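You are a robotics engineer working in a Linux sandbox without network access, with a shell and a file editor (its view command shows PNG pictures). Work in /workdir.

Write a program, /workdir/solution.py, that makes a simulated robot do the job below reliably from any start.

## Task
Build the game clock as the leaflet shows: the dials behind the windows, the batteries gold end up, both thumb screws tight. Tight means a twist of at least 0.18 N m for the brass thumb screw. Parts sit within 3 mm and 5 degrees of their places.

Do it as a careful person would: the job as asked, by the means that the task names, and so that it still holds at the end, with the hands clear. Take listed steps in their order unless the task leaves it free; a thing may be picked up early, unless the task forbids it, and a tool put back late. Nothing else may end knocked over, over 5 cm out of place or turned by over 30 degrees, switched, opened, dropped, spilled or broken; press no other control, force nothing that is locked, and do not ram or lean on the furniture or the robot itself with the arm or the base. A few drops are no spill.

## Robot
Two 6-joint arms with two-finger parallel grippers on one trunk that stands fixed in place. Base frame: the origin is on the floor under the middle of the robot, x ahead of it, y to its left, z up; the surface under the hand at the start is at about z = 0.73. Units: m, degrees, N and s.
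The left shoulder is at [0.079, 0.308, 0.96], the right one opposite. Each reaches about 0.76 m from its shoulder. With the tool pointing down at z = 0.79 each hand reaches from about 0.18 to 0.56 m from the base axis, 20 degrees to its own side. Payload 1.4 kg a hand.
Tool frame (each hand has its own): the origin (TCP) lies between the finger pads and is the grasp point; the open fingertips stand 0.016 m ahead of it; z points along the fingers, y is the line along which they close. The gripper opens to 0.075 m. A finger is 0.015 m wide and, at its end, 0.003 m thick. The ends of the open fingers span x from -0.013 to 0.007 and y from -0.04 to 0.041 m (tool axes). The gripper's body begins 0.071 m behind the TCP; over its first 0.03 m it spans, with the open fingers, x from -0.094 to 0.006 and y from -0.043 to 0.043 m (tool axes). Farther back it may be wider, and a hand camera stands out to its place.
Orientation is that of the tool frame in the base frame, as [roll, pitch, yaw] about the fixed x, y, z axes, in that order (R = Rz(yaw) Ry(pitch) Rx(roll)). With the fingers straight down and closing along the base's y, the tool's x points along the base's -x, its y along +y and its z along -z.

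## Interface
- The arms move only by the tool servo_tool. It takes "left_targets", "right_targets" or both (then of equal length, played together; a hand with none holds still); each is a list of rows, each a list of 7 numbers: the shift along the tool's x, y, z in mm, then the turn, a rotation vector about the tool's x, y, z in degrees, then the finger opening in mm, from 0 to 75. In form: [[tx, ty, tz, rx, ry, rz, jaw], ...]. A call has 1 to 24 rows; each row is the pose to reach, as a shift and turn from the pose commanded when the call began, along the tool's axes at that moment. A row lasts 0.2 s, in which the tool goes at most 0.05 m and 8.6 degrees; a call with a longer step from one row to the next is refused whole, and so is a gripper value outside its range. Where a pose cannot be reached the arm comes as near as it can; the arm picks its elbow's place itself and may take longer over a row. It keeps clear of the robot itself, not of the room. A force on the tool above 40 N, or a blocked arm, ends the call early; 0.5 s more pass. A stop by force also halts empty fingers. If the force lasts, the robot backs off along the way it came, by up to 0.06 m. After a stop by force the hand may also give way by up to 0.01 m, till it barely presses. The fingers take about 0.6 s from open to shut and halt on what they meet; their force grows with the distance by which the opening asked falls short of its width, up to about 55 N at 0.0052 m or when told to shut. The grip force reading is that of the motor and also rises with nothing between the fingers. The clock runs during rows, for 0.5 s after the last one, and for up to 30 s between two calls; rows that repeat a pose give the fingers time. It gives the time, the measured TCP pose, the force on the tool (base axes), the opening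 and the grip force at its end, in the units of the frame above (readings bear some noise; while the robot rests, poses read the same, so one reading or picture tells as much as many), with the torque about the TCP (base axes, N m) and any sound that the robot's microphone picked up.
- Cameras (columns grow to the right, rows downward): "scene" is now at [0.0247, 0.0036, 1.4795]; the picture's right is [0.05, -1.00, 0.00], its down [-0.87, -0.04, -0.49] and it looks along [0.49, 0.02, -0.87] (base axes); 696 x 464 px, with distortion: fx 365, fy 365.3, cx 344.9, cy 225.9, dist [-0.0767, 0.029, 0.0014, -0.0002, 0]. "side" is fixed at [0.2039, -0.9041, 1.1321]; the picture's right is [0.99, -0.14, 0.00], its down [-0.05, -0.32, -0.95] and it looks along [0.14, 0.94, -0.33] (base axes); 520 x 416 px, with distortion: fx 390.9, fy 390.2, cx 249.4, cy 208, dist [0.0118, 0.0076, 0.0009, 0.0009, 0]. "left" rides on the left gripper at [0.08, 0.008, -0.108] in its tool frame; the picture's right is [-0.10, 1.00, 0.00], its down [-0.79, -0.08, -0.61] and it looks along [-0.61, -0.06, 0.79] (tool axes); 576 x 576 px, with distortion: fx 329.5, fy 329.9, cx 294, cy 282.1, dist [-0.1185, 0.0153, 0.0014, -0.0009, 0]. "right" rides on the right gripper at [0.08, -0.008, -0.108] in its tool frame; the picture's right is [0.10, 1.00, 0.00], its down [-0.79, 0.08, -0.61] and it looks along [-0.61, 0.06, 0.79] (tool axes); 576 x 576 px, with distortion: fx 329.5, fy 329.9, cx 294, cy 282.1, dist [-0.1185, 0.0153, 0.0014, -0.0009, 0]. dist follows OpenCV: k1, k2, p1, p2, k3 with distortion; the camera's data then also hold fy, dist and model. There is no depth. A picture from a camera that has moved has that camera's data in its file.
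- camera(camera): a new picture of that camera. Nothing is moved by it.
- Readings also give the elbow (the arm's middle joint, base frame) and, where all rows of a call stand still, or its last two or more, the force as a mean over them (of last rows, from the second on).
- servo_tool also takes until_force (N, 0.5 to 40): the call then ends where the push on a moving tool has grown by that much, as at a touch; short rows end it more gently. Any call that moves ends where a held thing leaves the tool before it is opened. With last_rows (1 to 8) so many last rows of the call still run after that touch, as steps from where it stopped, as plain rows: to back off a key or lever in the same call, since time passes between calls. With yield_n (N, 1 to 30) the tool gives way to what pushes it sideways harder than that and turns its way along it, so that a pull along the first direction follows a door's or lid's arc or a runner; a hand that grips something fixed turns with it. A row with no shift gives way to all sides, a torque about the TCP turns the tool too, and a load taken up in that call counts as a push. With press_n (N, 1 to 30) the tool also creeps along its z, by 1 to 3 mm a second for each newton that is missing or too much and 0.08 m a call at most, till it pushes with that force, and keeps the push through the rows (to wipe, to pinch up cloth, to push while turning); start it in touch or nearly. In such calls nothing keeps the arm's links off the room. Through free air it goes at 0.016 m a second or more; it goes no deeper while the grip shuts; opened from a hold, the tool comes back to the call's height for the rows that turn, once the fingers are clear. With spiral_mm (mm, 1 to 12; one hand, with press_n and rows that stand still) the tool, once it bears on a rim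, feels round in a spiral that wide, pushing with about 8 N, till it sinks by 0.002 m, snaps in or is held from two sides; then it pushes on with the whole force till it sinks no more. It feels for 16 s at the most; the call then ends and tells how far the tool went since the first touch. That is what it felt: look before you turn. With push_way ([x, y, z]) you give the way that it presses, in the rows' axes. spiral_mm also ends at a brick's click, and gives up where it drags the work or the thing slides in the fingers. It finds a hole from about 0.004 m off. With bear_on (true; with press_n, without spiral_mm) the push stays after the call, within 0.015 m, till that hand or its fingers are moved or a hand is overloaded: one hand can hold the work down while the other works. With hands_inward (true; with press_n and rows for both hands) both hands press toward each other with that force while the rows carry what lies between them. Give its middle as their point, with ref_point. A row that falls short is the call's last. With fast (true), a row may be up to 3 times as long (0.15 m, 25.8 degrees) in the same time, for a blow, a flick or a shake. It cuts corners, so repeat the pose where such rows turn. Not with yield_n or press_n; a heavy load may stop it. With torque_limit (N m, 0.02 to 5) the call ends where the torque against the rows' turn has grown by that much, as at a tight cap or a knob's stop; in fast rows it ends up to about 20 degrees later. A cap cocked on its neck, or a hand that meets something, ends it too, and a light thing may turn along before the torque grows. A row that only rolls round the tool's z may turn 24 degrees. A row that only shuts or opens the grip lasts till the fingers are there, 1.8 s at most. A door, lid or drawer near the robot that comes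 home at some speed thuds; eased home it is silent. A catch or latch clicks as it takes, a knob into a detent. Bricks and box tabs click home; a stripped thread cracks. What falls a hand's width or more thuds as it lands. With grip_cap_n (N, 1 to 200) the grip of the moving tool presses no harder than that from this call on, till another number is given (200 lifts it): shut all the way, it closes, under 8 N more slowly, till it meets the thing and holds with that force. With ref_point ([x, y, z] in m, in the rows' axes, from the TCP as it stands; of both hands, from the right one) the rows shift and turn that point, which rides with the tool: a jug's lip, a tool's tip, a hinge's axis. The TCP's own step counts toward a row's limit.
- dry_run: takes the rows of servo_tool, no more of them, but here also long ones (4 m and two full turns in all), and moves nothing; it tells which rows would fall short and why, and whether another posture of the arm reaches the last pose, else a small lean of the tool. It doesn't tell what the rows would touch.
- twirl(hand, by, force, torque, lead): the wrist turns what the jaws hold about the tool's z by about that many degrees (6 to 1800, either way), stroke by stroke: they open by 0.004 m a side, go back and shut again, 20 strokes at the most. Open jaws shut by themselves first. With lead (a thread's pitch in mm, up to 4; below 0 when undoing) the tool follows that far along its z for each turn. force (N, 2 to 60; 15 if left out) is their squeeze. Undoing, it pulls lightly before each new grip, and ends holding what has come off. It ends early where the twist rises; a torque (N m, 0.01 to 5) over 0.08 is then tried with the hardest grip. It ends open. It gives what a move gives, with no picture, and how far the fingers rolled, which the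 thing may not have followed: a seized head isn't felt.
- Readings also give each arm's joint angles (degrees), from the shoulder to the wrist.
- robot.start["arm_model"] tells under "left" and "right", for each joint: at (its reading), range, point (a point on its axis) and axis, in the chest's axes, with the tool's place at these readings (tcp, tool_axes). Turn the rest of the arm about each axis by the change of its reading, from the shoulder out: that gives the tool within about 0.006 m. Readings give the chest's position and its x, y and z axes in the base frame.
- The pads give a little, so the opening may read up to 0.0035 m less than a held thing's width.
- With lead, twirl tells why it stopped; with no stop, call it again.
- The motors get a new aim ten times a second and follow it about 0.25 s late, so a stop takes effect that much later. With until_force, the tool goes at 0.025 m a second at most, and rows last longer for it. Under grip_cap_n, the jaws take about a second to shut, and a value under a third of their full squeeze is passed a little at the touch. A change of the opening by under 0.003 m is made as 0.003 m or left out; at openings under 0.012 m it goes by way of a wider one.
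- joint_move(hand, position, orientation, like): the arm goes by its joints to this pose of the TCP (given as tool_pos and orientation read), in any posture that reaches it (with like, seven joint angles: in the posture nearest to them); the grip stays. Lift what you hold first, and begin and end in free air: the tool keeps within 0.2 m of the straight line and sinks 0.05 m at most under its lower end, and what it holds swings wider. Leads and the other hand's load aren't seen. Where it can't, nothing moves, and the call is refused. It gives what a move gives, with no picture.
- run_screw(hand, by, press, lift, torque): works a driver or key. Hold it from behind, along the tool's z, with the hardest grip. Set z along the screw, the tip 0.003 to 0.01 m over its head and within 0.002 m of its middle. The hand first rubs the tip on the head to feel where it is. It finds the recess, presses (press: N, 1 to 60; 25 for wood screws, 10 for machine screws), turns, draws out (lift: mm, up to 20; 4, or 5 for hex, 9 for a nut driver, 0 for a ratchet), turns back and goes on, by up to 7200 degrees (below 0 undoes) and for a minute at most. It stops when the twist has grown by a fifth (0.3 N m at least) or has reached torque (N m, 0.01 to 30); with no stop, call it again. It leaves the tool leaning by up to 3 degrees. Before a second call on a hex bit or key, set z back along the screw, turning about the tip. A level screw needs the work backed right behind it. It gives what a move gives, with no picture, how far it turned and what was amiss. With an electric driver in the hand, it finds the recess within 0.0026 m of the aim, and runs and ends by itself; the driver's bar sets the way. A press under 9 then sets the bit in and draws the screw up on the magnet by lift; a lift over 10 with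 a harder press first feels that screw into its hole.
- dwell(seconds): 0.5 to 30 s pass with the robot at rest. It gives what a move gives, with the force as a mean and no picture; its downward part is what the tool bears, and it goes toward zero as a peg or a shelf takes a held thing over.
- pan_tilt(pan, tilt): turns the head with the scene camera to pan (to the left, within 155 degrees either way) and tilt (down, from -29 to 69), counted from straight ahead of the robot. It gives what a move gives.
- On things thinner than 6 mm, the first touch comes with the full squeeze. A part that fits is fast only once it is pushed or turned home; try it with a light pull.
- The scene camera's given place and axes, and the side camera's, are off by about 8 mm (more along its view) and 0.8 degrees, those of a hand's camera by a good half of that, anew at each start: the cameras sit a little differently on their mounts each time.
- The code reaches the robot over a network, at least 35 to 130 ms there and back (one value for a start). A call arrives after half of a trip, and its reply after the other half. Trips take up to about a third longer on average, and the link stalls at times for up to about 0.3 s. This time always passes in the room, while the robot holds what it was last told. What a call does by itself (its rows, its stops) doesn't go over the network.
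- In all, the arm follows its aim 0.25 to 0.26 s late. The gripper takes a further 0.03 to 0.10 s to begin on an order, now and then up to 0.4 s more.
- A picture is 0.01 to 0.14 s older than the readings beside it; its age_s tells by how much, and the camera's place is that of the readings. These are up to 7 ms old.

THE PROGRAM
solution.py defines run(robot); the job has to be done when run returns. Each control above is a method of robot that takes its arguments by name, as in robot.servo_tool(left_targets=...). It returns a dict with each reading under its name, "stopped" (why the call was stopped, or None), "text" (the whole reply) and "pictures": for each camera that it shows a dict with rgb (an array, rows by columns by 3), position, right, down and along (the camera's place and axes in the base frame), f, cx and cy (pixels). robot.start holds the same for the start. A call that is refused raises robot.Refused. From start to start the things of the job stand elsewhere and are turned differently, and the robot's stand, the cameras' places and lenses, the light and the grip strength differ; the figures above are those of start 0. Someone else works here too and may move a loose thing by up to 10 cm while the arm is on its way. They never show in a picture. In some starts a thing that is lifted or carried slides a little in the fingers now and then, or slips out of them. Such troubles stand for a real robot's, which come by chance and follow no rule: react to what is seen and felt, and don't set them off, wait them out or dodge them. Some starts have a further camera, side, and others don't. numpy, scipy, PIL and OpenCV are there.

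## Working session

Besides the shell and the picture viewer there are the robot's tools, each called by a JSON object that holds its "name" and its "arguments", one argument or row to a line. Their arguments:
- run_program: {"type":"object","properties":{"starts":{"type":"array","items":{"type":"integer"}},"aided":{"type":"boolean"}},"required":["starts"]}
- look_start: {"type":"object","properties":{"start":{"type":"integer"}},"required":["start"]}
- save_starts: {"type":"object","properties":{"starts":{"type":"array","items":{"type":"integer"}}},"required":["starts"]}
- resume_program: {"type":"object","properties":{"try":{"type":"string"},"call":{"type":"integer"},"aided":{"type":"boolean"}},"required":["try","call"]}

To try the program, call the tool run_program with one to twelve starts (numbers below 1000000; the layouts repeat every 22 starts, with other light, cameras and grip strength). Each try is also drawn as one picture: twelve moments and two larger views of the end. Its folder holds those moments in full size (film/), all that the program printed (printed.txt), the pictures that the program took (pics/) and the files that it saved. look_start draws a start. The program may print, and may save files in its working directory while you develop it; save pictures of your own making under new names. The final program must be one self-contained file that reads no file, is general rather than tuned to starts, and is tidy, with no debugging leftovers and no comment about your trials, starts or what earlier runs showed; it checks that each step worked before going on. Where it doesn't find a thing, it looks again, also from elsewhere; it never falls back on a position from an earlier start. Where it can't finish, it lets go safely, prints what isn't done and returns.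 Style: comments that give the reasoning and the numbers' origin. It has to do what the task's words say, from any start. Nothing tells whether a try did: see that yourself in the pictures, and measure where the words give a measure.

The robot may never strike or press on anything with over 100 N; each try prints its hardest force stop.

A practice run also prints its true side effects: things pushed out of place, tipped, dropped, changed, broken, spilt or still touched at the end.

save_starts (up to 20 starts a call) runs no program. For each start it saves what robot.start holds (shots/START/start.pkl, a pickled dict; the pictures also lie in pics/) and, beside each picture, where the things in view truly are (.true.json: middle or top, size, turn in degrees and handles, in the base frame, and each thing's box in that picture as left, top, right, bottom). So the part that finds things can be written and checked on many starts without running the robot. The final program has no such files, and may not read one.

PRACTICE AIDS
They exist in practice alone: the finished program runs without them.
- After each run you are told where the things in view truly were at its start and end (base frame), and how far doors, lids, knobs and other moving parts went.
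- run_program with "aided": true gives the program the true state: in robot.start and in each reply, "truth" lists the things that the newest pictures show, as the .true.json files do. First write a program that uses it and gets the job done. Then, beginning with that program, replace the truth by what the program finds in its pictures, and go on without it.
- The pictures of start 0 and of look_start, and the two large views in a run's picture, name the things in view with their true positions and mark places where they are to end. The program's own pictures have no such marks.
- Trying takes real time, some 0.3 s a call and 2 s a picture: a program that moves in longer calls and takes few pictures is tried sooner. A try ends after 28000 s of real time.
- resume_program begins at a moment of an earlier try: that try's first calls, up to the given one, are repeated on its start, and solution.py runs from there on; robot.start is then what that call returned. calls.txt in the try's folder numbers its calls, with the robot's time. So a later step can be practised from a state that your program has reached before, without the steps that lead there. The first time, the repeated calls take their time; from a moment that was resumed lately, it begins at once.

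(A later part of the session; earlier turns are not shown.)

```bash
cd /workdir; cat src/60_motion.py; cat src/65_looking.py
```

```text
# ----------------------------------------------------------------------------- collisions

def shut_hand():
    """The hand as spheres (x, y, z, radius) in the tool frame, the fingers as points; and the
    side to which each moves when the hand opens."""
    points = []
    for z in np.array([16, 12, 8, 4, 0, -6, -12, -20, -28, -35, -46, -52, -62]) * MM:
        far, thick = finger(z)
        count = int((FINGER_NEAR - far) / (5 * MM if z > -0.015 else 10 * MM)) + 2
        points.append(grid(np.linspace(far, FINGER_NEAR, count), (-thick, -1e-6, 1e-6, thick), [z], [0]))
    # Body, motor, and the camera on its stalk; each a few mm larger than it is.
    body = grid(np.linspace(-82, -5, 5), np.linspace(-36, 36, 5), [-85], [17])
    rest = [(-44, 0, -110, 37), (-44, 0, -140, 37), (-44, 0, -166, 42), (-85, 0, -100, 17),
            (90, 0, -120, 25), (55, 0, -125, 18), (20, 0, -120, 20)]
    spheres = np.vstack(points + [body * MM, np.array(rest) * MM])
    return spheres[:, :3], spheres[:, 3], np.outer(np.sign(spheres[:, 1]) * (spheres[:, 3] == 0), Y)


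HAND, HAND_RADII, HAND_SIDES = shut_hand()


def hand_points(width):
    return HAND + np.multiply.outer(np.divide(width, 2), HAND_SIDES)


def arm_spheres(frames):
    """The motor that stands out from the wrist, then upper arm and forearm, as spheres:
    centres (..., n, 3) and radii."""
    joints = [F[..., :3, 3] for F in frames]
    share = np.linspace(0, 1, 6)[:, None]
    links = [joints[j][..., None, :] * (1 - share) + joints[j + 1][..., None, :] * share for j in (1, 2)]
    centres = np.concatenate([apply(frames[4], [(0.072, 0, 0)])] + links, -2)
    return centres, np.r_[0.042, np.tile(np.linspace(0.048, 0.056, 6), 2)]


def nearest(points, radii, scene, cap):
    """For each row of spheres (n, m, 3): its least distance from (shape, pose) pairs, up to cap."""
    least = np.full(len(points), cap)
    for shape, T in scene:
        rows, cols = np.nonzero(norm(points - apply(T, shape.middle)) < shape.radius + radii + cap)
        local = apply(inv(T), points[rows, cols])
        near = (np.abs(local - shape.middle) - (shape.high - shape.middle)).max(-1) < radii[cols] + cap
        np.minimum.at(least, rows[near], shape.distance(local[near]) - radii[cols[near]])
    return least


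# The slab that the arms stand on and their feet, as far out as dry_run finds the robot's body.
STAND = Shape([box("dark", (-300, 158), (-520, 520), (700, 905))]
              + both(lambda s: [rod("dark", 105, (905, 1000), (60, s * 300))]))


class Hand:
    """Moves one arm, and knows what is in its way."""
    # Friction holds each joint back by about this much; both ways are learnt as it moves.
    BAND = np.array([0.25, 0.8, 0.55, 0.5, 0.45, 0.35]) * DEG
    STIFFNESS = np.array([80, 80, 80, 30, 10, 10.0])  # N m / rad, from the sag under the case

    def __init__(self, robot, world, arm):
        self.robot, self.world, self.arm = robot, world, arm
        self.other = next(a for a in world.arms if a is not arm)
        self.lag = np.array([-self.BAND, self.BAND])
        self.jaw, self.load, self.home = arm.width, 0.0, arm.q.copy()
        self.span = 0.0  # the opening that was read when it gripped what it holds
        self.balks = 0  # how often that has failed to go into its seat since
        self.reply = robot.start
        self.sync()

    def held(self):
        return next(iter(self.world.children(self.arm)), None)

    def lost_hold(self):
        """The fingers have closed further, to under half: what they held is gone."""
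        return self.held() is not None and self.arm.width < self.span / 2

    # -- what is in the way

    def spheres(self, arm, q, width, carried=None):
        frames = arm.frames(q)
        load = apply(carried[1], carried[0].body) if carried else np.zeros((0, 3))
        centres, radii = arm_spheres(frames)
        points = apply(frames[-1], hand_points(width)), apply(frames[-1], load), centres
        return np.concatenate(points, -2), np.r_[HAND_RADII, np.zeros(len(load)), radii]

    def clearance(self, q, width=None, carried=None, scene=None, cap=0.03, alone=False):
        """The least distance from the surroundings, up to cap, at each of the postures q.

        carried: (shape, pose in the tool) of what the hand holds. scene: (shape, pose) pairs.
        alone: as if the other arm were parked.
        """
        world = self.world
        if scene is None:
            scene = world.obstacles()
        reached, q = room(q) > 0, np.nan_to_num(q)
        points, radii = self.spheres(self.arm, q, self.jaw if width is None else width, carried)
        height = points[..., 2] - TABLE - radii
        aside = np.maximum(world.ground.at(world.ground.free, points) - radii, height - 0.3)
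        walls = world.ground.at(world.ground.room, points) - radii
        # The fingertips may come as near to the table as a low part needs them to.
        least = np.minimum(np.min([height + 3 * MM * (radii == 0), aside, walls], (0, 2)),
                           nearest(points, radii, scene, cap))
        least = np.minimum(least, nearest(points[:, :-12], radii[:-12], [(STAND, np.eye(4))], cap))
        if carried:
            # A load stays above the table, in case it slips out.
            middle = apply(self.arm.tool(q) @ carried[1], carried[0].middle)
            least = np.minimum(least, np.maximum(world.ground.at(world.ground.inside, middle) / 2, 7 * MM))
        if not alone:
            theirs, sizes = self.spheres(self.other, self.other.q, self.other.width)
            # Every fifth point will do, with 15 mm to spare.
            a, b = (np.flatnonzero((r > 0) | (np.arange(len(r)) % 5 == 0)) for r in (radii, sizes))
            apart = norm(points[:, a, None] - theirs[b]) - radii[a, None] - sizes[b] - 0.015
            least = np.minimum(least, apart.min((1, 2)))
        return np.where(reached, least, -1)

    def burden(self):
        thing = self.held()
        return thing and (thing.shape, thing.local)

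    # -- moving

    def take(self, reply):
        """Takes in the readings of a reply."""
        for arm in self.world.arms:
            before = arm.q
            arm.read(reply)
            self.world.moved(arm, norm(arm.q - before))
        self.reply = reply
        self.world.tick(reply["time_s"])
        self.log("read", reply)  # DEV

    def command(self, q):
        """Commands a posture near by outright. Tells whether the robot took that.

        Rows count from the last command, which is never told; and the robot cuts a command
        short without a word where the arm is nearly stretched.
        """
        name, T = self.arm.name, chain(self.arm.base, q)[-1]
        angles = Rotation.from_matrix(T[:3, :3]).as_euler("xyz", degrees=True)
        try:
            self.take(self.robot.joint_move(hand=name, position=T[:3, 3].tolist(), orientation=angles.tolist(),
                                            like=list(self.reply[name + "_joint angles"])))
        except self.robot.Refused:
            say("  refused", __import__("sys").exc_info()[1])  # DEV
            return False
        self.aim = q
        return True

    def sync(self):
        """Commands the posture that is read or, close to the robot's body, one nearer to home."""
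        self.push = np.zeros(6)
        if not any(self.command(self.arm.q + share * (self.home - self.arm.q)) for share in (0, 0.05, 0.15, 0.4)):
            raise Trouble(f"the {self.arm.name} arm is stuck")

    def send(self, aims, **options):
        """Commands these joint angles in turn, a row each, as poses of the tool."""
        rows = [self.aim]
        for aim in aims:
            step = gap(*chain(self.arm.base, np.array([rows[-1], aim]))[-1])
            count = int(max(norm(step[:3]) / 0.04, norm(step[3:]) / (7.5 * DEG))) + 1
            rows += list(np.linspace(rows[-1], aim, count + 1)[1:])
        for first in range(0, len(rows) - 1, 24):
            part = np.array(rows[first:first + 25])
            poses = chain(self.arm.base, part)[-1]
            targets = np.c_[gap(poses[0], poses[1:]) / np.repeat((MM, DEG), 3),
                            np.full(len(part) - 1, min(self.jaw / MM, 75))]
            self.aim = part[-1]
            try:
                self.take(self.robot.servo_tool(**{self.arm.name + "_targets": targets.tolist()}, **options))
                reason = self.reply["stopped"] or "out of reach" * ("out of reach" in self.reply["text"])
            except self.robot.Refused as refusal:
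                reason = str(refusal)
            if reason:
                self.sync()
                raise Stopped(f"the {self.arm.name} arm was stopped: {reason}")

    def follow(self, path, free=True, **options):
        """Takes the motors along a path, aiming ahead by friction's lag and the load's sag.

        Returns how far the joints ended short. In free air the lags are corrected by that.
        """
        path, pushes, last = np.array(path), [], self.arm.q
        if room(path).min() < -DEG:
            raise Trouble(f"a move is out of the {self.arm.name} arm's reach")
        for q in path:
            self.push = np.clip(self.push + (q - last) / (0.1 * DEG), -1, 1)
            pushes.append(self.push)
            last = q
        frames = chain(self.arm.base, path)
        sag = levers(frames, frames[-1][:, :3, 3], -Z * self.load) / self.STIFFNESS
        lags = self.lag.mean(0) + np.array(pushes) * np.diff(self.lag, axis=0) / 2
        # The shoulder's friction grows with its load: by half of the usual for each 0.25 m.
        lags[:, 1] *= 0.3 + 0.6 * self.arm.lever(path)[:, 1]
        aims = path - sag + lags
        self.send(list(aims) + [aims[-1]], **options)
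        short = path[-1] - self.arm.q
        self.arm.side = np.where(np.abs(self.push) > 0.99, self.push, self.arm.side)
        if free:
            self.learn(short)
        self.log("follow", path[-1], self.aim, self.push, self.arm.q, self.load, free)  # DEV
        return short

    def learn(self, short, gain=0.35):
        self.lag += gain * np.clip(short, -DEG, DEG) * (np.outer((-1, 1), self.push) > 0.99)

    def grip(self, width):
        """Opens or shuts the fingers; the arm keeps its aim."""
        if abs(width - self.jaw) > 0.5 * MM:
            self.jaw = width
            self.send([self.aim] * 2)

    def straight(self, start, end, step=4 * MM):
        """Motor angles along a straight line of the tool, between two true poses."""
        way = gap(start, end)
        count = int(max(norm(way[:3]) / step, norm(way[3:]) / (step * 5))) + 1
        return self.arm.angles(start @ nudge(np.outer(np.arange(1, count + 1) / count, way)), self.arm.side)

    def glide(self, end, step=6 * MM, free=True):
        """Moves the tool straight to a true pose."""
        return self.follow(self.straight(self.arm.tool(), end, step), free)

    def raised(self, q, lift):
        """A posture with the hand about so much higher: straight up if possible, else by
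        leaning the upper arm back, which always is."""
        T = self.arm.tool(q)
        inward = unit((self.arm.base[:3, 3] - T[:3, 3]) * (1, 1, 0))
        for slant in (0, 0.5, 1):
            higher = self.arm.angles(shifted(T, lift * (Z + slant * inward)))
            if room(higher) > 2 * DEG:
                return higher
        return q - np.eye(6)[1] * lift / norm((T[:3, 3] - self.arm.base[:3, 3])[:2])

    def route(self, start, goal, carried):
        """Corner postures of a free way between two postures, or None.

        If it can, the way keeps 25 mm clear, except near its ends, where it may begin as tight
        as the ends themselves; and it passes above the tallest part (0.11 m), since someone
        may have moved one.
        """
        ends = self.clearance(np.array([start, goal]), carried=carried)
        tips = self.arm.tool(np.array([start, goal]))[:, :3, 3]
        known = {}

        def clear(a, b, floor, margin):
            q = np.linspace(a, b, int(np.abs(b - a).max() / (2.5 * DEG)) + 3)
            away = self.arm.tool(q)[:, None, :3, 3] - tips
            if ((away[..., 2] < 0.8 * norm(away[..., :2]) - 0.02).all(1) & (away[:, 0, 2] + tips[0, 2] < floor)).any():
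                return False
            if (key := a.tobytes() + b.tobytes()) not in known:
                known[key] = self.clearance(q, carried=carried)
            need = np.minimum((np.minimum(ends, 0.4 * margin) + 8 * margin * norm(away)).min(1), margin)
            return (known[key] > need - 2 * MM).all()

        lifts = (0, 0.04, 0.09, 0.14, 0.2)
        ups, downs = ([self.raised(q, lift) if lift else q for lift in lifts] for q in (start, goal))
        for rule in ((TABLE + 0.13, 0.025), (TABLE + 0.13, 0.012), (0, 0.012), (0, 0.006)):
            for i, j in sorted(np.ndindex(5, 5), key=lambda ij: sum(ij) + 0.1 * max(ij)):
                corners = [start, ups[i], downs[j], goal]
                if all(clear(*corners[k:k + 2], *rule) for k in (1, 0, 2)):
                    return corners[1 + (i == 0):3] + [goal] * (j > 0)
        return None

    def travel(self, goal):
        """Goes to a posture by a free way, easing into each corner."""
        if room(goal) < 0:
            raise Trouble(f"a place is out of the {self.arm.name} arm's reach")
        corners = self.route(self.arm.q, goal, self.burden())
        if corners is None:
            raise Trouble(f"the {self.arm.name} arm finds no free way")
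        path = [self.arm.q]
        for corner in corners:
            poses = self.arm.tool(np.linspace(path[-1], corner, 9))
            steps = gap(poses[:-1], poses[1:])
            pace = 0.6 if self.load > 3 else 1
            count = int(max(norm(steps[:, :3]).sum() / 0.03, norm(steps[:, 3:]).sum() / (6 * DEG)) / pace) + 3
            ease = np.interp(np.arange(1, count + 1), np.arange(count + 1), np.r_[0, np.cumsum(
                np.minimum(np.minimum(np.arange(1, count + 1), np.arange(count, 0, -1)), 3))])
            path += list(path[-1] + np.outer(ease / ease[-1], corner - path[-1]))
        self.follow(path[1:], free=False)
        before = self.arm.tool()  # DEV
        if not self.command(self.aim):
            self.sync()
        if norm(gap(before, self.arm.tool())[:3]) > 2 * MM: say("  anchor", gap(before, self.arm.tool()))  # DEV
        if np.abs(goal - self.arm.q).max() > 4 * DEG:
            self.sync()
            raise Trouble(f"the {self.arm.name} arm did not get where it was sent")

    def rise(self, lift):
        """Backs off upward, as the hand came."""
        self.follow(np.linspace(self.arm.q, self.raised(self.arm.q, lift), int(lift / 0.01) + 2)[1:], free=False)

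    def park(self):
        """Takes the arm out of the way: drawn in, high, and as far to its side as there is room.
        With a load it stays out over the table."""
        rests = np.array([(np.sign(self.arm.base[1, 3]) * aside, *bends, 0, 0) for aside in (45, 30, 15, 0)
                          for bends in [(0, 10, -25), (15, -5, -25)] * bool(self.held()) or [(-15, 5, -10)]]) * DEG
        rest = rests[np.argmax(np.minimum(self.clearance(rests, carried=self.burden(), alone=True), 0.028))]
        if np.abs(self.arm.q - rest).max() > 5 * DEG:
            self.travel(rest)

    def look(self):
        reply = self.robot.camera(camera=self.arm.name)
        picture = reply["pictures"][self.arm.name]
        self.world.tick(reply["time_s"])
        self.log("look", picture)  # DEV
        return self.world.digest(self.arm, picture)

    def log(self, *a):  # DEV
        pass  # DEV
# -------------------------------------------------------------------------------- looking

class Scout:
    """Chooses where to look from, out of a pool of postures whose camera faces downward."""

    def __init__(self, world, hands):
        self.world, self.hands, self.pool = world, hands, {}
        for hand in hands:
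            # Swing, shoulder, elbow, the hand's pitch, its lean and its roll.
            q = world.rng.uniform((-100, -25, -65, -70, -50, -112), (100, 85, 60, 30, 50, 112), (20000, 6)) * DEG
            q[:, 3] -= q[:, 1] + q[:, 2]
            T = hand.arm.tool(q)
            x, y, z = T[:, :3, 3].T
            self.pool[hand] = q[(room(q) > 10 * DEG) & (x > 0.15) & (z > TABLE + 0.06) & (z < TABLE + 0.42) &
                                (np.hypot(x - hand.arm.base[0, 3], y - hand.arm.base[1, 3]) > 0.18) &
                                ((T @ hand.arm.eye())[:, 2, 2] < -0.3)]
        ground = world.ground
        cells = ground.points.reshape(*ground.SIZE, 3)[::3, ::3]
        self.spots = cells[(ground.reach[::3, ::3] < 0.85) & (cells[..., 0] > 0.1)] + 0.015 * Z
        self.covered, self.lure = np.zeros(len(self.spots)), 1.0

    def postures(self, hand):
        """Those of the pool that keep wrist and camera off the walls."""
        ground, q = self.world.ground, self.pool[hand]
        frames = hand.arm.frames(q)
        points = np.stack([frames[3], frames[-1], frames[-1] @ hand.arm.eye()])[..., :3, 3]
        return q[ground.at(ground.room, points).min(0) > 0.08]

    def quality(self, hand, q, points, scene=None):
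        """How well points show from postures: 1 from 0.3 m straight above, 0 if not at all."""
        arm = hand.arm
        cameras = arm.tool(q) @ arm.eye()
        seen = apply(inv(cameras), points)
        shows = ~lookup(cv2.dilate(arm.mask(hand.jaw, 15).astype(np.uint8), np.ones((41, 41))) > 0,
                        arm.lens.project(seen))
        for camera, rays, clear in zip(cameras, seen, shows) if scene else ():
            rays = rays[clear]
            depth = cast([(shape, inv(camera) @ T) for shape, T in scene], rays / rays[:, 2:])[0]
            clear[clear] = depth > rays[:, 2]
        distance = norm(seen)
        steep = np.clip((cameras[:, None, 2, 3] - points[:, 2]) / distance * 1.4, 0, 1)
        return shows * steep * 0.3 / np.maximum(distance, 0.15)

    def go(self, hand, q, scores, floor, clearance=0.025):
        """Takes a hand to the best of these postures that it can get to. Returns that one."""
        order = np.argsort(-scores)[:40]
        order = order[scores[order] > 0]
        if not len(order):
            return None
        low = hand.spheres(hand.arm, q[order], hand.jaw)
        fine = (low[0][..., 2] - low[1]).min(1) > TABLE + floor
        fine &= hand.clearance(q[order], carried=hand.burden()) > clearance
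        for i in order[fine][:4]:
            if hand.route(hand.arm.q, q[i], hand.burden()):
                hand.travel(q[i])
                return q[i]
        return None

    def forget(self, point, radius):
        """Takes the table as not yet seen, above all round a point where something was lost."""
        self.covered[:] = 0
        self.lure = 0.05 + np.exp(-(norm((self.spots - point)[:, :2]) / radius) ** 2)

    def sweep(self, hand):
        """Takes the picture that shows the most of the table not yet seen. Returns its gain."""
        world, ground = self.world, self.world.ground
        beyond = (ground.at(ground.inside, self.spots) < 0) * ground.at(ground.strange, self.spots)
        # Where no table shows and no part is known, there is something to be made out.
        riddle = (ground.at(ground.apart, self.spots) < 0.01) & (ground.at(ground.inside, self.spots) > 0.02) & \
            (ground.at(ground.reach, self.spots) < 0.72)
        want = self.lure * (0.25 ** (self.covered + beyond) + 2 * riddle * 0.6 ** self.covered)
        q = world.rng.permutation(self.postures(hand))[:1000]
        # Until all is known, the hand stays well above the tallest part.
        q = q[hand.arm.tool(q)[:, 2, 3] > TABLE + 0.19]
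        effort = 1 + 0.1 * np.abs(q - hand.arm.q).max(1)
        q = q[np.argsort(-(np.minimum(self.quality(hand, q, self.spots), 1) ** 2 @ want) / effort)[:40]]
        tall = [(t.shape, t.pose()) for t in world.named("case", "closed case", "movement") if not isinstance(t.parent, Thing)]
        gains = np.minimum(self.quality(hand, q, self.spots, tall), 1) ** 2
        if self.go(hand, q, gains @ want / (1 + 0.1 * np.abs(q - hand.arm.q).max(1)), 0.16) is None:
            return 0
        hand.look()
        gain = np.minimum(self.quality(hand, hand.arm.q[None], self.spots, tall)[0], 1) ** 2
        self.covered += gain
        return gain @ want

    def inspect(self, hand, thing, distance=0.2):
        """Looks at a thing from near by, from another side than the last time if possible."""
        world, arm = self.world, hand.arm
        points = apply(thing.pose(), thing.shape.skin[::len(thing.shape.skin) // 25])
        q = self.postures(hand)
        way = (arm.tool(q) @ arm.eye())[:, :3, 3] - thing.middle()
        near = np.exp(-(np.log(norm(way) / (distance + 0.6 * thing.shape.radius)) / 0.45) ** 2)
        near *= np.clip(angle_between(way, arm.camera()[:3, 3] - thing.middle()) / (35 * DEG), 0.3, 1)
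        near *= unit(way)[:, 2].clip(0) ** 0.5
        order = np.argsort(-np.nan_to_num(near) * (self.quality(hand, q, points[::4]) > 0).mean(1) ** 3)[:40]
        others = [(t.shape, t.pose()) for t in world.things if t is not thing and t.kind != "pane"]
        share = (self.quality(hand, q[order], points, others) > 0).mean(1)
        scores = near[order] * share ** 3 * (share > 0.5) / (1 + 0.1 * np.abs(q[order] - arm.q).max(1))
        if self.go(hand, q[order], scores, 0.03) is None:
            return False
        hand.look()
        return thing.seen == world.pictures
```

```bash
cd /workdir; sed -n 248,300p runs/039_start140/log.txt | cut -c1-170; ls runs/039_start140 | tr '\n' ' '; cat dev/vw.py dev/trk2.py; cat src/35_parts.py
```

```text
  peck 3 mouth 8.9 drop 0.0 [-2.2, -0.7, 1.1, -0.1, 0.1, 0.0]
  hold True False case True [-0.1, -0.0, -0.0, 0.0, -0.0, -0.0]
  depth [-2.1, -0.5, 0.8, -0.1, 0.1, 0.0]
  seated True False 3 [0.2, 0.1, -0.0, -0.1, 0.1, 0.0]
== tightening screw 1 | call 707 look 188 t 1237 cpu 146
twirl left tilt 0 stroke 150 t 1189.1
  screw True False [0.0, -0.2, -0.1, 0.8, 0.5, 0.0] [-1.6  0.5  1.9] [0.7, 0.4, -26.3, -0.2, 0.6, 0.0]
  screw True False [0.2, -0.3, 0.1, 0.7, 0.3, 0.0] [-0.   0.2  1.5] [-0.4, -0.6, -11.5, -0.4, 0.0, 0.1]
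  screw True False [0.2, -0.3, -0.3, 0.6, 0.1, 0.0] [ 0.3  0.2 -1.3] [0.4, -0.7, -0.6, 0.1, 0.0, -0.1]
  screw True False [0.3, -0.4, -0.9, 0.5, -0.1, 0.0] [-0.1 -0.1  0.6] [0.6, -0.4, -0.9, 0.2, -0.0, -0.0]
  screw True False [0.4, -0.4, -1.4, 0.4, -0.2, 0.0] [ 0.1  0.  -0.1] [0.4, 0.8, 0.1, -0.2, -0.1, 0.2]
  screw True False [0.5, -0.5, -2.0, 0.3, -0.4, 0.0] [ 0.   0.2 -1.8] [0.8, 0.5, 0.3, -0.1, -0.0, 0.1]
  screw True False [0.6, -0.5, -2.6, 0.2, -0.6, 0.0] [-0.   0.  -0.5] [-0.1, -0.1, -0.7, 0.1, -0.1, -0.1]
  screw True False [0.6, -0.6, -3.1, 0.1, -0.7, 0.0] [ 0.2 -0.1  0.3] [0.8, 0.9, 1.2, -0.2, 0.1, 0.3]
  screw True False [0.7, -0.6, -3.6, -0.0, -0.9, 0.0] [-0.1  0.1 -1.3] [1.2, -0.5, 1.0, -0.1, 0.1, 0.1]
  screw True False [0.8, -0.7, -4.1, -0.1, -1.0, 0.0] [ 0.   0.1 -1.8] [0.8, 1.1, 0.8, -0.0, 0.1, 0.0]
  screw True False [0.8, -0.7, -4.5, -0.2, -1.1, 0.0] [ 0.1  0.  -0.8] [1.0, 1.0, 0.8, 0.0, 0.1, -0.0]
  screw True False [0.9, -0.7, -4.8, -0.2, -1.2, 0.0] [-0.2  0.2 -2.4] [0.7, 0.7, 1.0, -0.1, 0.2, 0.0]
  screw True False [0.9, -0.8, -5.3, -0.3, -1.3, 0.0] [ 0.1 -0.2  0.2] [2.2, 1.2, 0.5, -0.2, 0.0, 0.5]
  screw True False [1.0, -0.8, -5.7, -0.4, -1.4, 0.0] [-0.2  0.4 -3.8] [-0.4, 1.1, 2.0, -0.1, 0.1, -0.2]
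  screw True False [1.0, -0.8, -5.8, -0.4, -1.5, 0.0] [-0.1  0.3 -2.6] [0.8, 0.8, 1.4, -0.2, 0.1, 0.0]
  screw True False [1.0, -0.8, -6.4, -0.5, -1.5, 0.0] [-0.   0.  -1.8] [1.5, 0.1, 0.3, 0.1, 0.2, -0.0]
  screw True False [1.1, -0.9, -6.4, -0.5, -1.6, 0.0] [ 0.1  0.  -0.7] [0.5, 0.5, 0.3, -0.1, 0.1, 0.2]
  twists [0.   0.   0.18 0.24 0.25 0.21 0.22 0.19 0.19 0.11 0.26 0.2  0.34 0.43] 0.07
  turned 2223
  screw False False [1.1, -0.9, -6.3, -0.5, -1.6, 0.0] [-0.   0.  -0.1] [0.8, 4.5, -20.9, -1.1, 0.2, 35.9]
Trouble: the case is not where it was.
== finding the case | call 817 look 208 t 1497 cpu 152
  anchor [-0.9, -3.3, 1.9, 0.0, -0.1, 0.1]
Trouble: not found: case.
== finding the case | call 885 look 226 t 1622 cpu 162
Trouble: not found: case.
== finding the case | call 958 look 244 t 1757 cpu 170
Trouble: not found: case.
== finding the case | call 1032 look 262 t 1901 cpu 179
Trouble: not found: case.
== finding the case | call 1104 look 280 t 2033 cpu 187
Trouble: not found: case.
== finding the case | call 1179 look 298 t 2174 cpu 195
Trouble: not found: case.
== finding the case | call 1251 look 316 t 2308 cpu 203
Trouble: not found: case.
== finding the case | call 1322 look 334 t 2440 cpu 211
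Trouble: not found: case.
== finding the case | call 1394 look 352 t 2569 cpu 219
Trouble: not found: case.
== finding the case | call 1468 look 370 t 2698 cpu 226
  anchor [-2.2, 0.3, -0.1, -0.1, -0.2, 0.0]
Trouble: not found: case.
== finding the case | call 1540 look 388 t 2830 cpu 234
Trouble: not found: case.
Giving up on finding the case.
Not done: a screw is not tight
c1032.pkl c1104.pkl c1179.pkl c1251.pkl c1322.pkl c1394.pkl c1468.pkl c1540.pkl c158.pkl c1614.pkl c230.pkl c254.pkl c316.pkl c347.pkl c393.pkl c398.pkl c410.pkl c433.pkl c446.pkl c477.pkl c510.pkl c528.pkl c565.pkl c593.pkl c623.pkl c647.pkl c659.pkl c673.pkl c707.pkl c817.pkl c885.pkl c958.pkl calls.txt film film.png log.txt pics printed.txt rec.pkl solution.py """vw.py run idx... : re-digests logged looks from their snapshots. idx may be n or n:x0,y0,size (crop)"""
from rr import *
def looks(run): return [x for x in load(run) if x[0]=='look']
def redo(x,log=True):
    w=World.__new__(World);w.arms,w.things,P,w.pictures,w.case,w.sought=pickle.loads(x[4]);arms,things=w.arms,w.things
    for t in things:
        t.shape=SHAPES[t.kind]
        if not hasattr(t,"speed"): t.speed,t.track=np.zeros(3),None
    w.time=0
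    w.P=np.zeros((72+240,)*2);w.P[:len(P),:len(P)]=P;w.ground=Ground(arms);w.rng=np.random.default_rng(0);w.excused=[];w.ground.inside+=1;w.astray=set(os.environ.get('ASTRAY','').split(','))-{''}
    if log: w.note=lambda arm,view,k,f,tag:f and print('     %s %s sc %.2f sup %.2f ag %.2f sp %.2f sh %.2f st %.1f/%.1f'%(k,tag,f.score,f.support,f.agree,f.spill,f.share,*f.dev),f.motion/np.repeat((MM,DEG),3))
    a=w.arms[x[1]=='right'];p=pic(x[2]);return w,a,w.digest(a,p),p
def tile(ims,n=3):
    ims=ims+[0*ims[0]]*(-len(ims)%n) if len(ims)>n else ims
    return np.vstack([np.hstack(ims[i:i+n]) for i in range(0,len(ims),n)])
if __name__=='__main__':
    L=looks(sys.argv[1]);print(len(L),'looks');ims=[];raw='raw' in sys.argv;quiet='q' in sys.argv
    for s in sys.argv[2:]:
        if s in('raw','q'): continue
        i,*c=s.split(':');print('look',i);w,a,v,p=redo(L[int(i)],not quiet)
        x0,y0,n=map(int,c[0].split(',')) if c else (0,0,576);k=576/n
        im=cv2.resize(bright(p['rgb'],v.exposure),None,fx=k,fy=k,interpolation=cv2.INTER_CUBIC) if raw else draw(w,a,v,p['rgb'],k)
        ims.append(cv2.resize(im[int(y0*k):int(y0*k)+(576 if c else 480),int(x0*k):int(x0*k)+576],(576,576 if c else 480)))
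    save('a',tile(ims))
"""trk2.py run lo hi kind: time, position and axis after each look that saw it"""
from rr import *
R=load(sys.argv[1]);L=[];t=0
for x in R:
    if x[0]=='read': t=x[1]['time_s']
    if x[0]=='look': L.append((x,t))
lo,hi=map(int,sys.argv[2:4])
np.set_printoptions(precision=0,suppress=True,linewidth=200)
for i in range(lo+1,min(hi,len(L))):
    arms,things,P,n,case,sought=pickle.loads(L[i][0][4])
    for t in things: t.shape=SHAPES[t.kind]
    s=' '.join(f"{t.kind[:6]}{t.middle()/MM} z{t.pose()[:3,2]*100} b{t.belief}" for t in things if t.seen==n and t.kind.replace(' ','_') in sys.argv[4:])
    print(i-1,L[i-1][0][1][0],'t %.1f'%L[i-1][1],s)
# ---------------------------------------------------------------------------------- parts
# Drawings in mm, measured in close pictures. Each part stands upright on z = 0, with x along
# it; windows and dials face -y.

def both(make):
    return make(-1) + make(1)


def plunger(colour):
    """The head's rims are rounded, so its outline shows a little smaller than it is."""
    return [rod(colour, 11.8, (27, 38.5)), rod("stem", 3.6, (0, 27))]


def windows():
    return both(lambda s: [rod("bezel", 30.5, (-37, -36), (s * 43, 48.2), 1),
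                           disc("steel", 27.6, -37, (s * 43, 48.2), 1)])


def fittings(level):
    """Handle, bushes and screw holes on the top's face, which lies at this level. The brass
    shows its colour only from above; its sides mirror the wood."""
    return [box("steel", (-16.5, 16.5), (-6.5, 6.5), (level, level + 16.4)),
            box("brass", (-16.5, 16.5), (-6.5, 6.5), (level + 16.4, level + 16.6))] + both(
        lambda s: [rod("steel", 8.1, (level, level + 8.1), (s * 43, 0)),
                   rod("brass", 8.1, (level + 8.1, level + 8.3), (s * 43, 0)),
                   disc("hole", 4, level + 8.3, (s * 43, 0)), disc("hole", 3.6, level, (s * 95, 0))])


DRAWINGS = {
    "case": [box("wood", (-82, 82), (-36, -30), (2, 104)), box("wood", (-82, 82), (30, 36), (2, 104)),
             box("dark", (-82, 82), (-30, 30), (2.5, 16)), box("dark", (-82, 82), (5.5, 30), (16, 74)),
             box("dark", (-10.4, 10.4), (-26, 5.5), (16, 74)), box("dark", (-6, 6), (-26, 30), (74, 92)),
             rod("steel", 1.7, (92, 102))] + windows()
    + both(lambda s: [box("wood", (s * 82, s * 108), (-36, 36), (2, 104)),
                      box("dark", (s * 75.6, s * 82), (-26, 5.5), (16, 74)),
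                      box("dark", (-6, 6), (s * 7, s * 9.3), (92, 96.5)),
                      disc("brass", 5.7, 104, (s * 95, 0)), disc("hole", 2.7, 104.1, (s * 95, 0)),
                      disc("hole", 7.3, 74, (s * 43, 19.3))]),
    "closed case": [box("wood", (-108, 108), (-36, 36), (2, 110.4))] + windows() + fittings(110.4),
    "pane": [box("glass", (-81, 81), (-1.5, 1.5), (0, 86))],
    "movement": [box("dark", (-32, 32), (-14.6, 14.8), (0, 64)),
                 box("white", (-32, 32), (-14.8, -14.6), (0, 64)), box("red", (-6.9, 6.9), (5, 14.8), (64, 76))],
    "battery": [rod("blue", 6.8, (0, 34.7)), rod("brass", 6.8, (34.7, 48.7)), rod("white", 2.6, (48.7, 50))],
    "rocker": [box("orange", (-55, 55), (-6.1, 6.1), (0, 8)), disc("hole", 2.2, 8), disc("hole", 2.2, 0)],
    "top": [box("wood", (-108, 108), (-36, 36), (6, 12.4))] + fittings(12.4)
    + both(lambda s: [box("wood", (s * 72, s * 80), (-28, 28), (0, 6))]),
    "black plunger": plunger("dark"),
    "white plunger": plunger("white"),
    "screw": [rod("brass", 11.8, (21, 31)), rod("brass", 6.7, (16, 21)), rod("thread", 2.4, (0, 16))],
    "holder": [box("pine", (-80, 80), (-25, 25), (0, 22))],
    "rocker rest": [box("pine", (-50, 50), (-20, 20), (0, 2))]
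    + both(lambda s: [box("pine", (s * 36, s * 44), (-20, 20), (2, 12))]),
    "pane holder": [box("pine", (-95, 95), (-25, 25), (0, 20)),
                    box("slot", (-82, 82), (-2, 2), (19.9, 20.1), solid=False)],
}
SHAPES = {kind: Shape(pieces) for kind, pieces in DRAWINGS.items()}
ROUND = ("battery", "black plunger", "white plunger", "screw")
STEMMED = [SHAPES[kind] for kind in ROUND[1:]]  # their first piece is the head, the last the stem
HALF_TURN = pose(about(Z, np.pi))

# The colour by which each kind is first noticed, large and sure kinds before small ones.
SIGNS = {"wood": ("case", "closed case", "top"), "pine": ("pane holder", "holder", "rocker rest"),
         "red": ("movement",), "orange": ("rocker",), "blue": ("battery",), "brass": ("screw", "battery"),
         "white": ("white plunger",), "dark": ("black plunger",)}

# How things can lie: turned about their x and y by so many degrees. A screw or a plunger on
# its side rests on its head like a wheel, or leans on that and on its tip.
LIES = {"movement": ((0, 0), (90, 0), (-90, 0), (0, 90), (0, -90)),
        "battery": ((0, 0), (90, 0)), "rocker": ((0, 0), (90, 0)),
        "black plunger": ((0, 0), (90, 0), (74, 0), (180, 0)), "white plunger": ((0, 0), (90, 0), (74, 0), (180, 0)),
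        "screw": ((66, 0), (90, 0), (180, 0))}


def alike(kind, T):
    """The poses in which a part at T is just the same."""
    if kind in ROUND:
        # Counted from the one whose y is level, the line along which a lying part is gripped.
        level = T @ pose(about(Z, np.arctan2(T[2, 1], T[2, 0]) * (abs(T[2, 2]) < 0.999)))
        return level @ pose(about(Z, np.arange(24) * 15 * DEG))
    if kind == "rocker":
        over = pose(about(X, np.pi), 8 * MM * Z)
        return T @ np.array([np.eye(4), HALF_TURN, over, HALF_TURN @ over])
    return T @ np.array([np.eye(4), HALF_TURN][:1 + (kind in ("pane", "top"))])


def like(kind, T, wanted):
    """Of the poses that are like T, the one that is turned most nearly as the wanted one."""
    if kind in ROUND:
        return pose(swing(wanted[:3, 2], T[:3, 2]) @ wanted[:3, :3], T[:3, 3])
    poses = alike(kind, T)
    return poses[norm(gap(poses, wanted)[:, 3:]).argmin()]


def end_for_end(shape, T):
    """The pose of a screw or plunger with its head in the same place, and its stem the other way."""
    head = apply(T, shape.centre[0])
    return pose(p=head) @ HALF_TURN @ pose(p=-head) @ T


def level_stem(shape, T):
    return shape in STEMMED and abs(T[2, 2]) < 0.5


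def resting(kind, lie):
    """The pose of a part that lies so on z = 0, with its middle over the origin."""
    shape, R = SHAPES[kind], about(Y, lie[1] * DEG) @ about(X, lie[0] * DEG)
    lowest = (shape.body @ R[2]).min() if any(lie) else 0
    return pose(R, -(R @ shape.middle) * (1, 1, 0) - lowest * Z)


RESTING = {kind: [resting(kind, lie) for lie in LIES.get(kind, [(0, 0)])] for kind in SHAPES}

# The least and the most that a blob of such a colour covers (square mm).
SIZES = {"wood": (3000, 90000), "pine": (1200, 50000), "red": (40, 900), "orange": (300, 4000),
         "blue": (30, 1800), "brass": (120, 1600), "white": (180, 1800), "dark": (180, 1800)}
```

```bash
cd /workdir/dev; python vw.py 039_start140 205 206 207 209 212 215 2>&1 | grep -v "holder\|rest" | cut -c1-150
```

```text
406 looks
look 205
     closed case old sc -0.37 sup 0.03 ag 0.15 sp 0.08 sh 0.76 st 0.0/0.0 [ 0.07 -0.43  0.08 -0.03  0.    0.16]
     white plunger old sc -1.49 sup 0.05 ag -0.99 sp 0.03 sh 0.87 st 0.0/0.0 [-0.58 -5.91 -0.05 -0.05  0.05 -2.26]
     black plunger old sc -0.35 sup 0.03 ag 0.17 sp 0.03 sh 0.94 st 0.0/0.0 [ 0.53 -0.69  0.03 -0.   -0.   -0.39]
     screw old sc 0.28 sup 0.28 ag 0.71 sp 0.00 sh 1.00 st 0.0/0.0 [ 1.22 -1.49 -0.   -0.02 -0.03  0.36]
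     closed case old sc -0.37 sup 0.03 ag 0.14 sp 0.08 sh 0.76 st 0.0/0.0 [ 0.05 -0.38  0.08 -0.03  0.    0.19]
     closed case old sc -0.22 sup 0.05 ag 0.27 sp 0.08 sh 0.77 st 0.0/0.0 [ 3.2  -4.96 -0.08  0.02 -0.02 -2.92]
     white plunger old sc -1.47 sup 0.06 ag -0.98 sp 0.05 sh 0.88 st 0.0/0.0 [-0.35 -7.6  -0.02 -0.05  0.   -2.97]
     black plunger old sc -0.35 sup 0.03 ag 0.17 sp 0.02 sh 0.94 st 0.0/0.0 [ 0.36 -0.71  0.04  0.    0.01 -0.43]
     screw old sc 0.25 sup 0.25 ag 0.72 sp 0.00 sh 1.00 st 0.0/0.0 [ 1.02 -1.39 -0.1  -0.    0.    0.33]
     closed case new0 0 sc 0.42 sup 0.42 ag 0.72 sp 0.00 sh 0.92 st 0.0/0.0 [-1.15 -0.96  0.89 -0.   -0.14  3.92]
     closed case new0 0 sc 0.37 sup 0.37 ag 0.71 sp 0.00 sh 0.92 st 0.0/0.0 [-0.83  3.52  0.99  0.    0.07 11.79]
look 206
     closed case old sc -0.33 sup 0.07 ag 0.15 sp 0.12 sh 0.75 st 0.0/0.0 [-0.3   1.77  0.04  0.01  0.01  1.59]
     white plunger old sc -1.33 sup 0.18 ag -0.96 sp 0.00 sh 1.00 st 0.0/0.0 [-1.26 -9.24  0.3  -0.03  0.06 -3.55]
     black plunger old sc -0.56 sup 0.03 ag -0.04 sp 0.00 sh 0.90 st 0.0/0.0 [ 0.75  1.04 -0.3   0.01 -0.04  0.54]
     closed case old sc -0.32 sup 0.08 ag 0.15 sp 0.12 sh 0.75 st 0.0/0.0 [-0.31  1.81  0.04  0.01  0.01  1.61]
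     closed case old sc -0.16 sup 0.14 ag 0.25 sp 0.08 sh 0.77 st 0.0/0.0 [ 2.31 -5.81 -0.12 -0.05 -0.04  1.  ]
     white plunger old sc -1.33 sup 0.18 ag -0.96 sp 0.00 sh 1.00 st 0.0/0.0 [-1.27 -9.24  0.3  -0.03  0.06 -3.55]
     black plunger old sc -0.51 sup 0.04 ag 0.00 sp 0.00 sh 0.90 st 0.0/0.0 [ 0.81 -0.03 -0.31 -0.01 -0.05  0.02]
     closed case new0 0 sc 0.50 sup 0.50 ag 0.79 sp 0.00 sh 0.91 st 0.0/0.0 [-1.59  2.42 -0.35 -0.76 -0.41 -0.27]
     closed case new0 0 sc 0.49 sup 0.49 ag 0.79 sp 0.00 sh 0.91 st 0.0/0.0 [-4.81  0.07 -0.51  0.83  0.47 -2.06]
look 207
     closed case old sc -0.29 sup 0.17 ag 0.09 sp 0.12 sh 0.88 st 0.0/0.0 [ 2.68 -0.15 -0.92 -0.11 -0.21  0.69]
     white plunger old sc -1.49 sup 0.03 ag -0.97 sp 0.00 sh 0.81 st 0.0/0.0 [ 0.14 -1.95 -0.03 -0.03 -0.01 -0.72]
     black plunger old sc -0.32 sup 0.21 ag 0.02 sp 0.01 sh 0.77 st 0.0/0.0 [ 2.84 -0.55 -1.9  -0.07 -0.38 -0.21]
     screw old sc 0.81 sup 0.81 ag 0.64 sp 0.00 sh 0.21 st 0.0/0.0 [ 1.73  0.08 -1.75 -0.09 -0.22 -0.13]
     screw old sc -0.55 sup 0.02 ag -0.03 sp 0.00 sh 0.95 st 0.0/0.0 [-0.08 -7.01  0.14 -0.06  0.02 -2.03]
     closed case old sc -0.29 sup 0.17 ag 0.09 sp 0.12 sh 0.88 st 0.0/0.0 [ 2.68 -0.14 -0.92 -0.11 -0.21  0.69]
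     closed case old sc -0.30 sup 0.17 ag 0.08 sp 0.12 sh 0.88 st 0.0/0.0 [ 3.86 -0.1  -0.35 -0.01 -0.07  0.74]
     white plunger old sc -1.49 sup 0.03 ag -0.97 sp 0.00 sh 0.80 st 0.0/0.0 [ 0.17 -1.67 -0.05 -0.01 -0.01 -0.64]
     black plunger old sc -0.16 sup 0.36 ag 0.03 sp 0.01 sh 0.78 st 0.0/0.0 [ 1.59 -0.29 -1.07  0.01 -0.26 -0.19]
     screw old sc 0.82 sup 0.82 ag 0.67 sp 0.00 sh 0.26 st 0.0/0.0 [ 1.09  0.95 -1.08 -0.03 -0.11 -0.26]
     screw old sc -0.56 sup 0.02 ag -0.03 sp 0.00 sh 0.95 st 0.0/0.0 [-0.04 -7.61  0.06 -0.02  0.01 -2.29]
     closed case new0 0 sc 0.51 sup 0.51 ag 0.79 sp 0.00 sh 1.00 st 0.0/0.0 [-3.24 -5.42  0.98 -0.04  0.13  2.03]
     closed case new0 0 sc 0.43 sup 0.43 ag 0.80 sp 0.00 sh 1.00 st 0.0/0.0 [ 2.82  3.07  0.97  0.04 -0.12 -0.36]
look 209
     closed case old sc -0.11 sup 0.07 ag 0.37 sp 0.44 sh 0.33 st 0.0/0.0 [ 0.11  3.83 -0.02  0.01 -0.01  2.34]
     white plunger old sc -1.35 sup 0.11 ag -0.91 sp 0.00 sh 1.00 st 0.0/0.0 [-0.2  -4.47  0.02 -0.01 -0.   -1.77]
     screw old sc -1.34 sup 0.08 ag -0.87 sp 0.00 sh 1.00 st 0.0/0.0 [0. 0. 0. 0. 0. 0.]
     closed case old sc -0.14 sup 0.04 ag 0.38 sp 0.38 sh 0.40 st 0.0/0.0 [ 0.15  0.73  0.    0.01 -0.    0.33]
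     closed case old sc -0.13 sup 0.08 ag 0.34 sp 0.37 sh 0.38 st 0.0/0.0 [ 6.94  2.38 -0.03  0.   -0.01  2.23]
     white plunger old sc -1.35 sup 0.11 ag -0.91 sp 0.00 sh 1.00 st 0.0/0.0 [-0.22 -4.09  0.02 -0.   -0.   -1.64]
     screw old sc -1.32 sup 0.08 ag -0.85 sp 0.00 sh 1.00 st 0.0/0.0 [0. 0. 0. 0. 0. 0.]
     closed case new0 0 sc 0.47 sup 0.47 ag 0.76 sp 0.00 sh 0.69 st 0.0/0.0 [-3.2   4.02  0.43  0.04 -0.06  0.43]
     closed case new0 0 sc 0.44 sup 0.44 ag 0.77 sp 0.00 sh 0.69 st 0.0/0.0 [ 5.68 -0.96  0.35 -0.02  0.06  0.24]
look 212
     closed case old sc 0.14 sup 0.28 ag 0.41 sp 0.20 sh 0.82 st 0.0/0.0 [ 1.58  2.91  0.16  0.31 -0.08 -0.2 ]
     white plunger old sc -1.72 sup 0.25 ag -1.42 sp 0.00 sh 0.78 st 0.0/0.0 [0.05 3.95 0.06 0.03 0.   1.59]
     black plunger old sc -0.41 sup 0.05 ag 0.09 sp 0.00 sh 0.88 st 0.0/0.0 [ 0.07 -0.85 -0.   -0.    0.   -0.81]
     screw old sc 0.87 sup 0.87 ag 0.97 sp 0.00 sh 0.98 st 0.0/0.0 [ 0.3   0.51  0.38  0.08 -0.07 -0.02]
     closed case old sc 0.22 sup 0.31 ag 0.45 sp 0.20 sh 0.82 st 0.0/0.0 [ 0.08  1.34 -0.2  -0.04  0.01  1.02]
     closed case old sc 0.15 sup 0.28 ag 0.42 sp 0.20 sh 0.82 st 0.0/0.0 [ 2.37  1.64 -0.48  0.03  0.02 -0.33]
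     white plunger old sc -1.71 sup 0.25 ag -1.41 sp 0.00 sh 0.78 st 0.0/0.0 [-0.02  3.5  -0.07  0.02  0.01  1.45]
     black plunger old sc -0.45 sup 0.05 ag 0.05 sp 0.00 sh 0.88 st 0.0/0.0 [ 0.02 -0.38  0.03 -0.    0.   -0.41]
     closed case new0 0 sc 0.34 sup 0.35 ag 0.77 sp 0.02 sh 1.00 st 0.0/0.0 [ 0.87  0.48  0.38  0.03 -0.02  2.87]
     closed case new0 0 sc 0.31 sup 0.32 ag 0.77 sp 0.02 sh 1.00 st 0.0/0.0 [-8.03 -4.03  0.6  -0.08  0.    0.97]
look 215
     closed case old sc 0.07 sup 0.07 ag 0.69 sp 0.78 sh 0.28 st 0.0/0.0 [ 0.71 -0.37  0.24  0.02 -0.09 -0.29]
     closed case old sc 0.07 sup 0.07 ag 0.69 sp 0.78 sh 0.28 st 0.0/0.0 [ 0.69 -0.37  0.23  0.02 -0.09 -0.29]
     closed case old sc 0.06 sup 0.06 ag 0.68 sp 0.79 sh 0.26 st 0.0/0.0 [ 1.61  4.57  0.13 -0.   -0.03 -1.63]
     closed case new0 0 sc -0.06 sup 0.16 ag 0.33 sp 0.01 sh 0.54 st 0.0/0.0 [  3.61  -1.26  -0.06  -0.08   0.05 -14.33]
     closed case new0 0 sc 0.11 sup 0.19 ag 0.47 sp 0.00 sh 0.66 st 0.0/0.0 [-3.46 -6.83  0.05  0.06  0.02  5.65]
```

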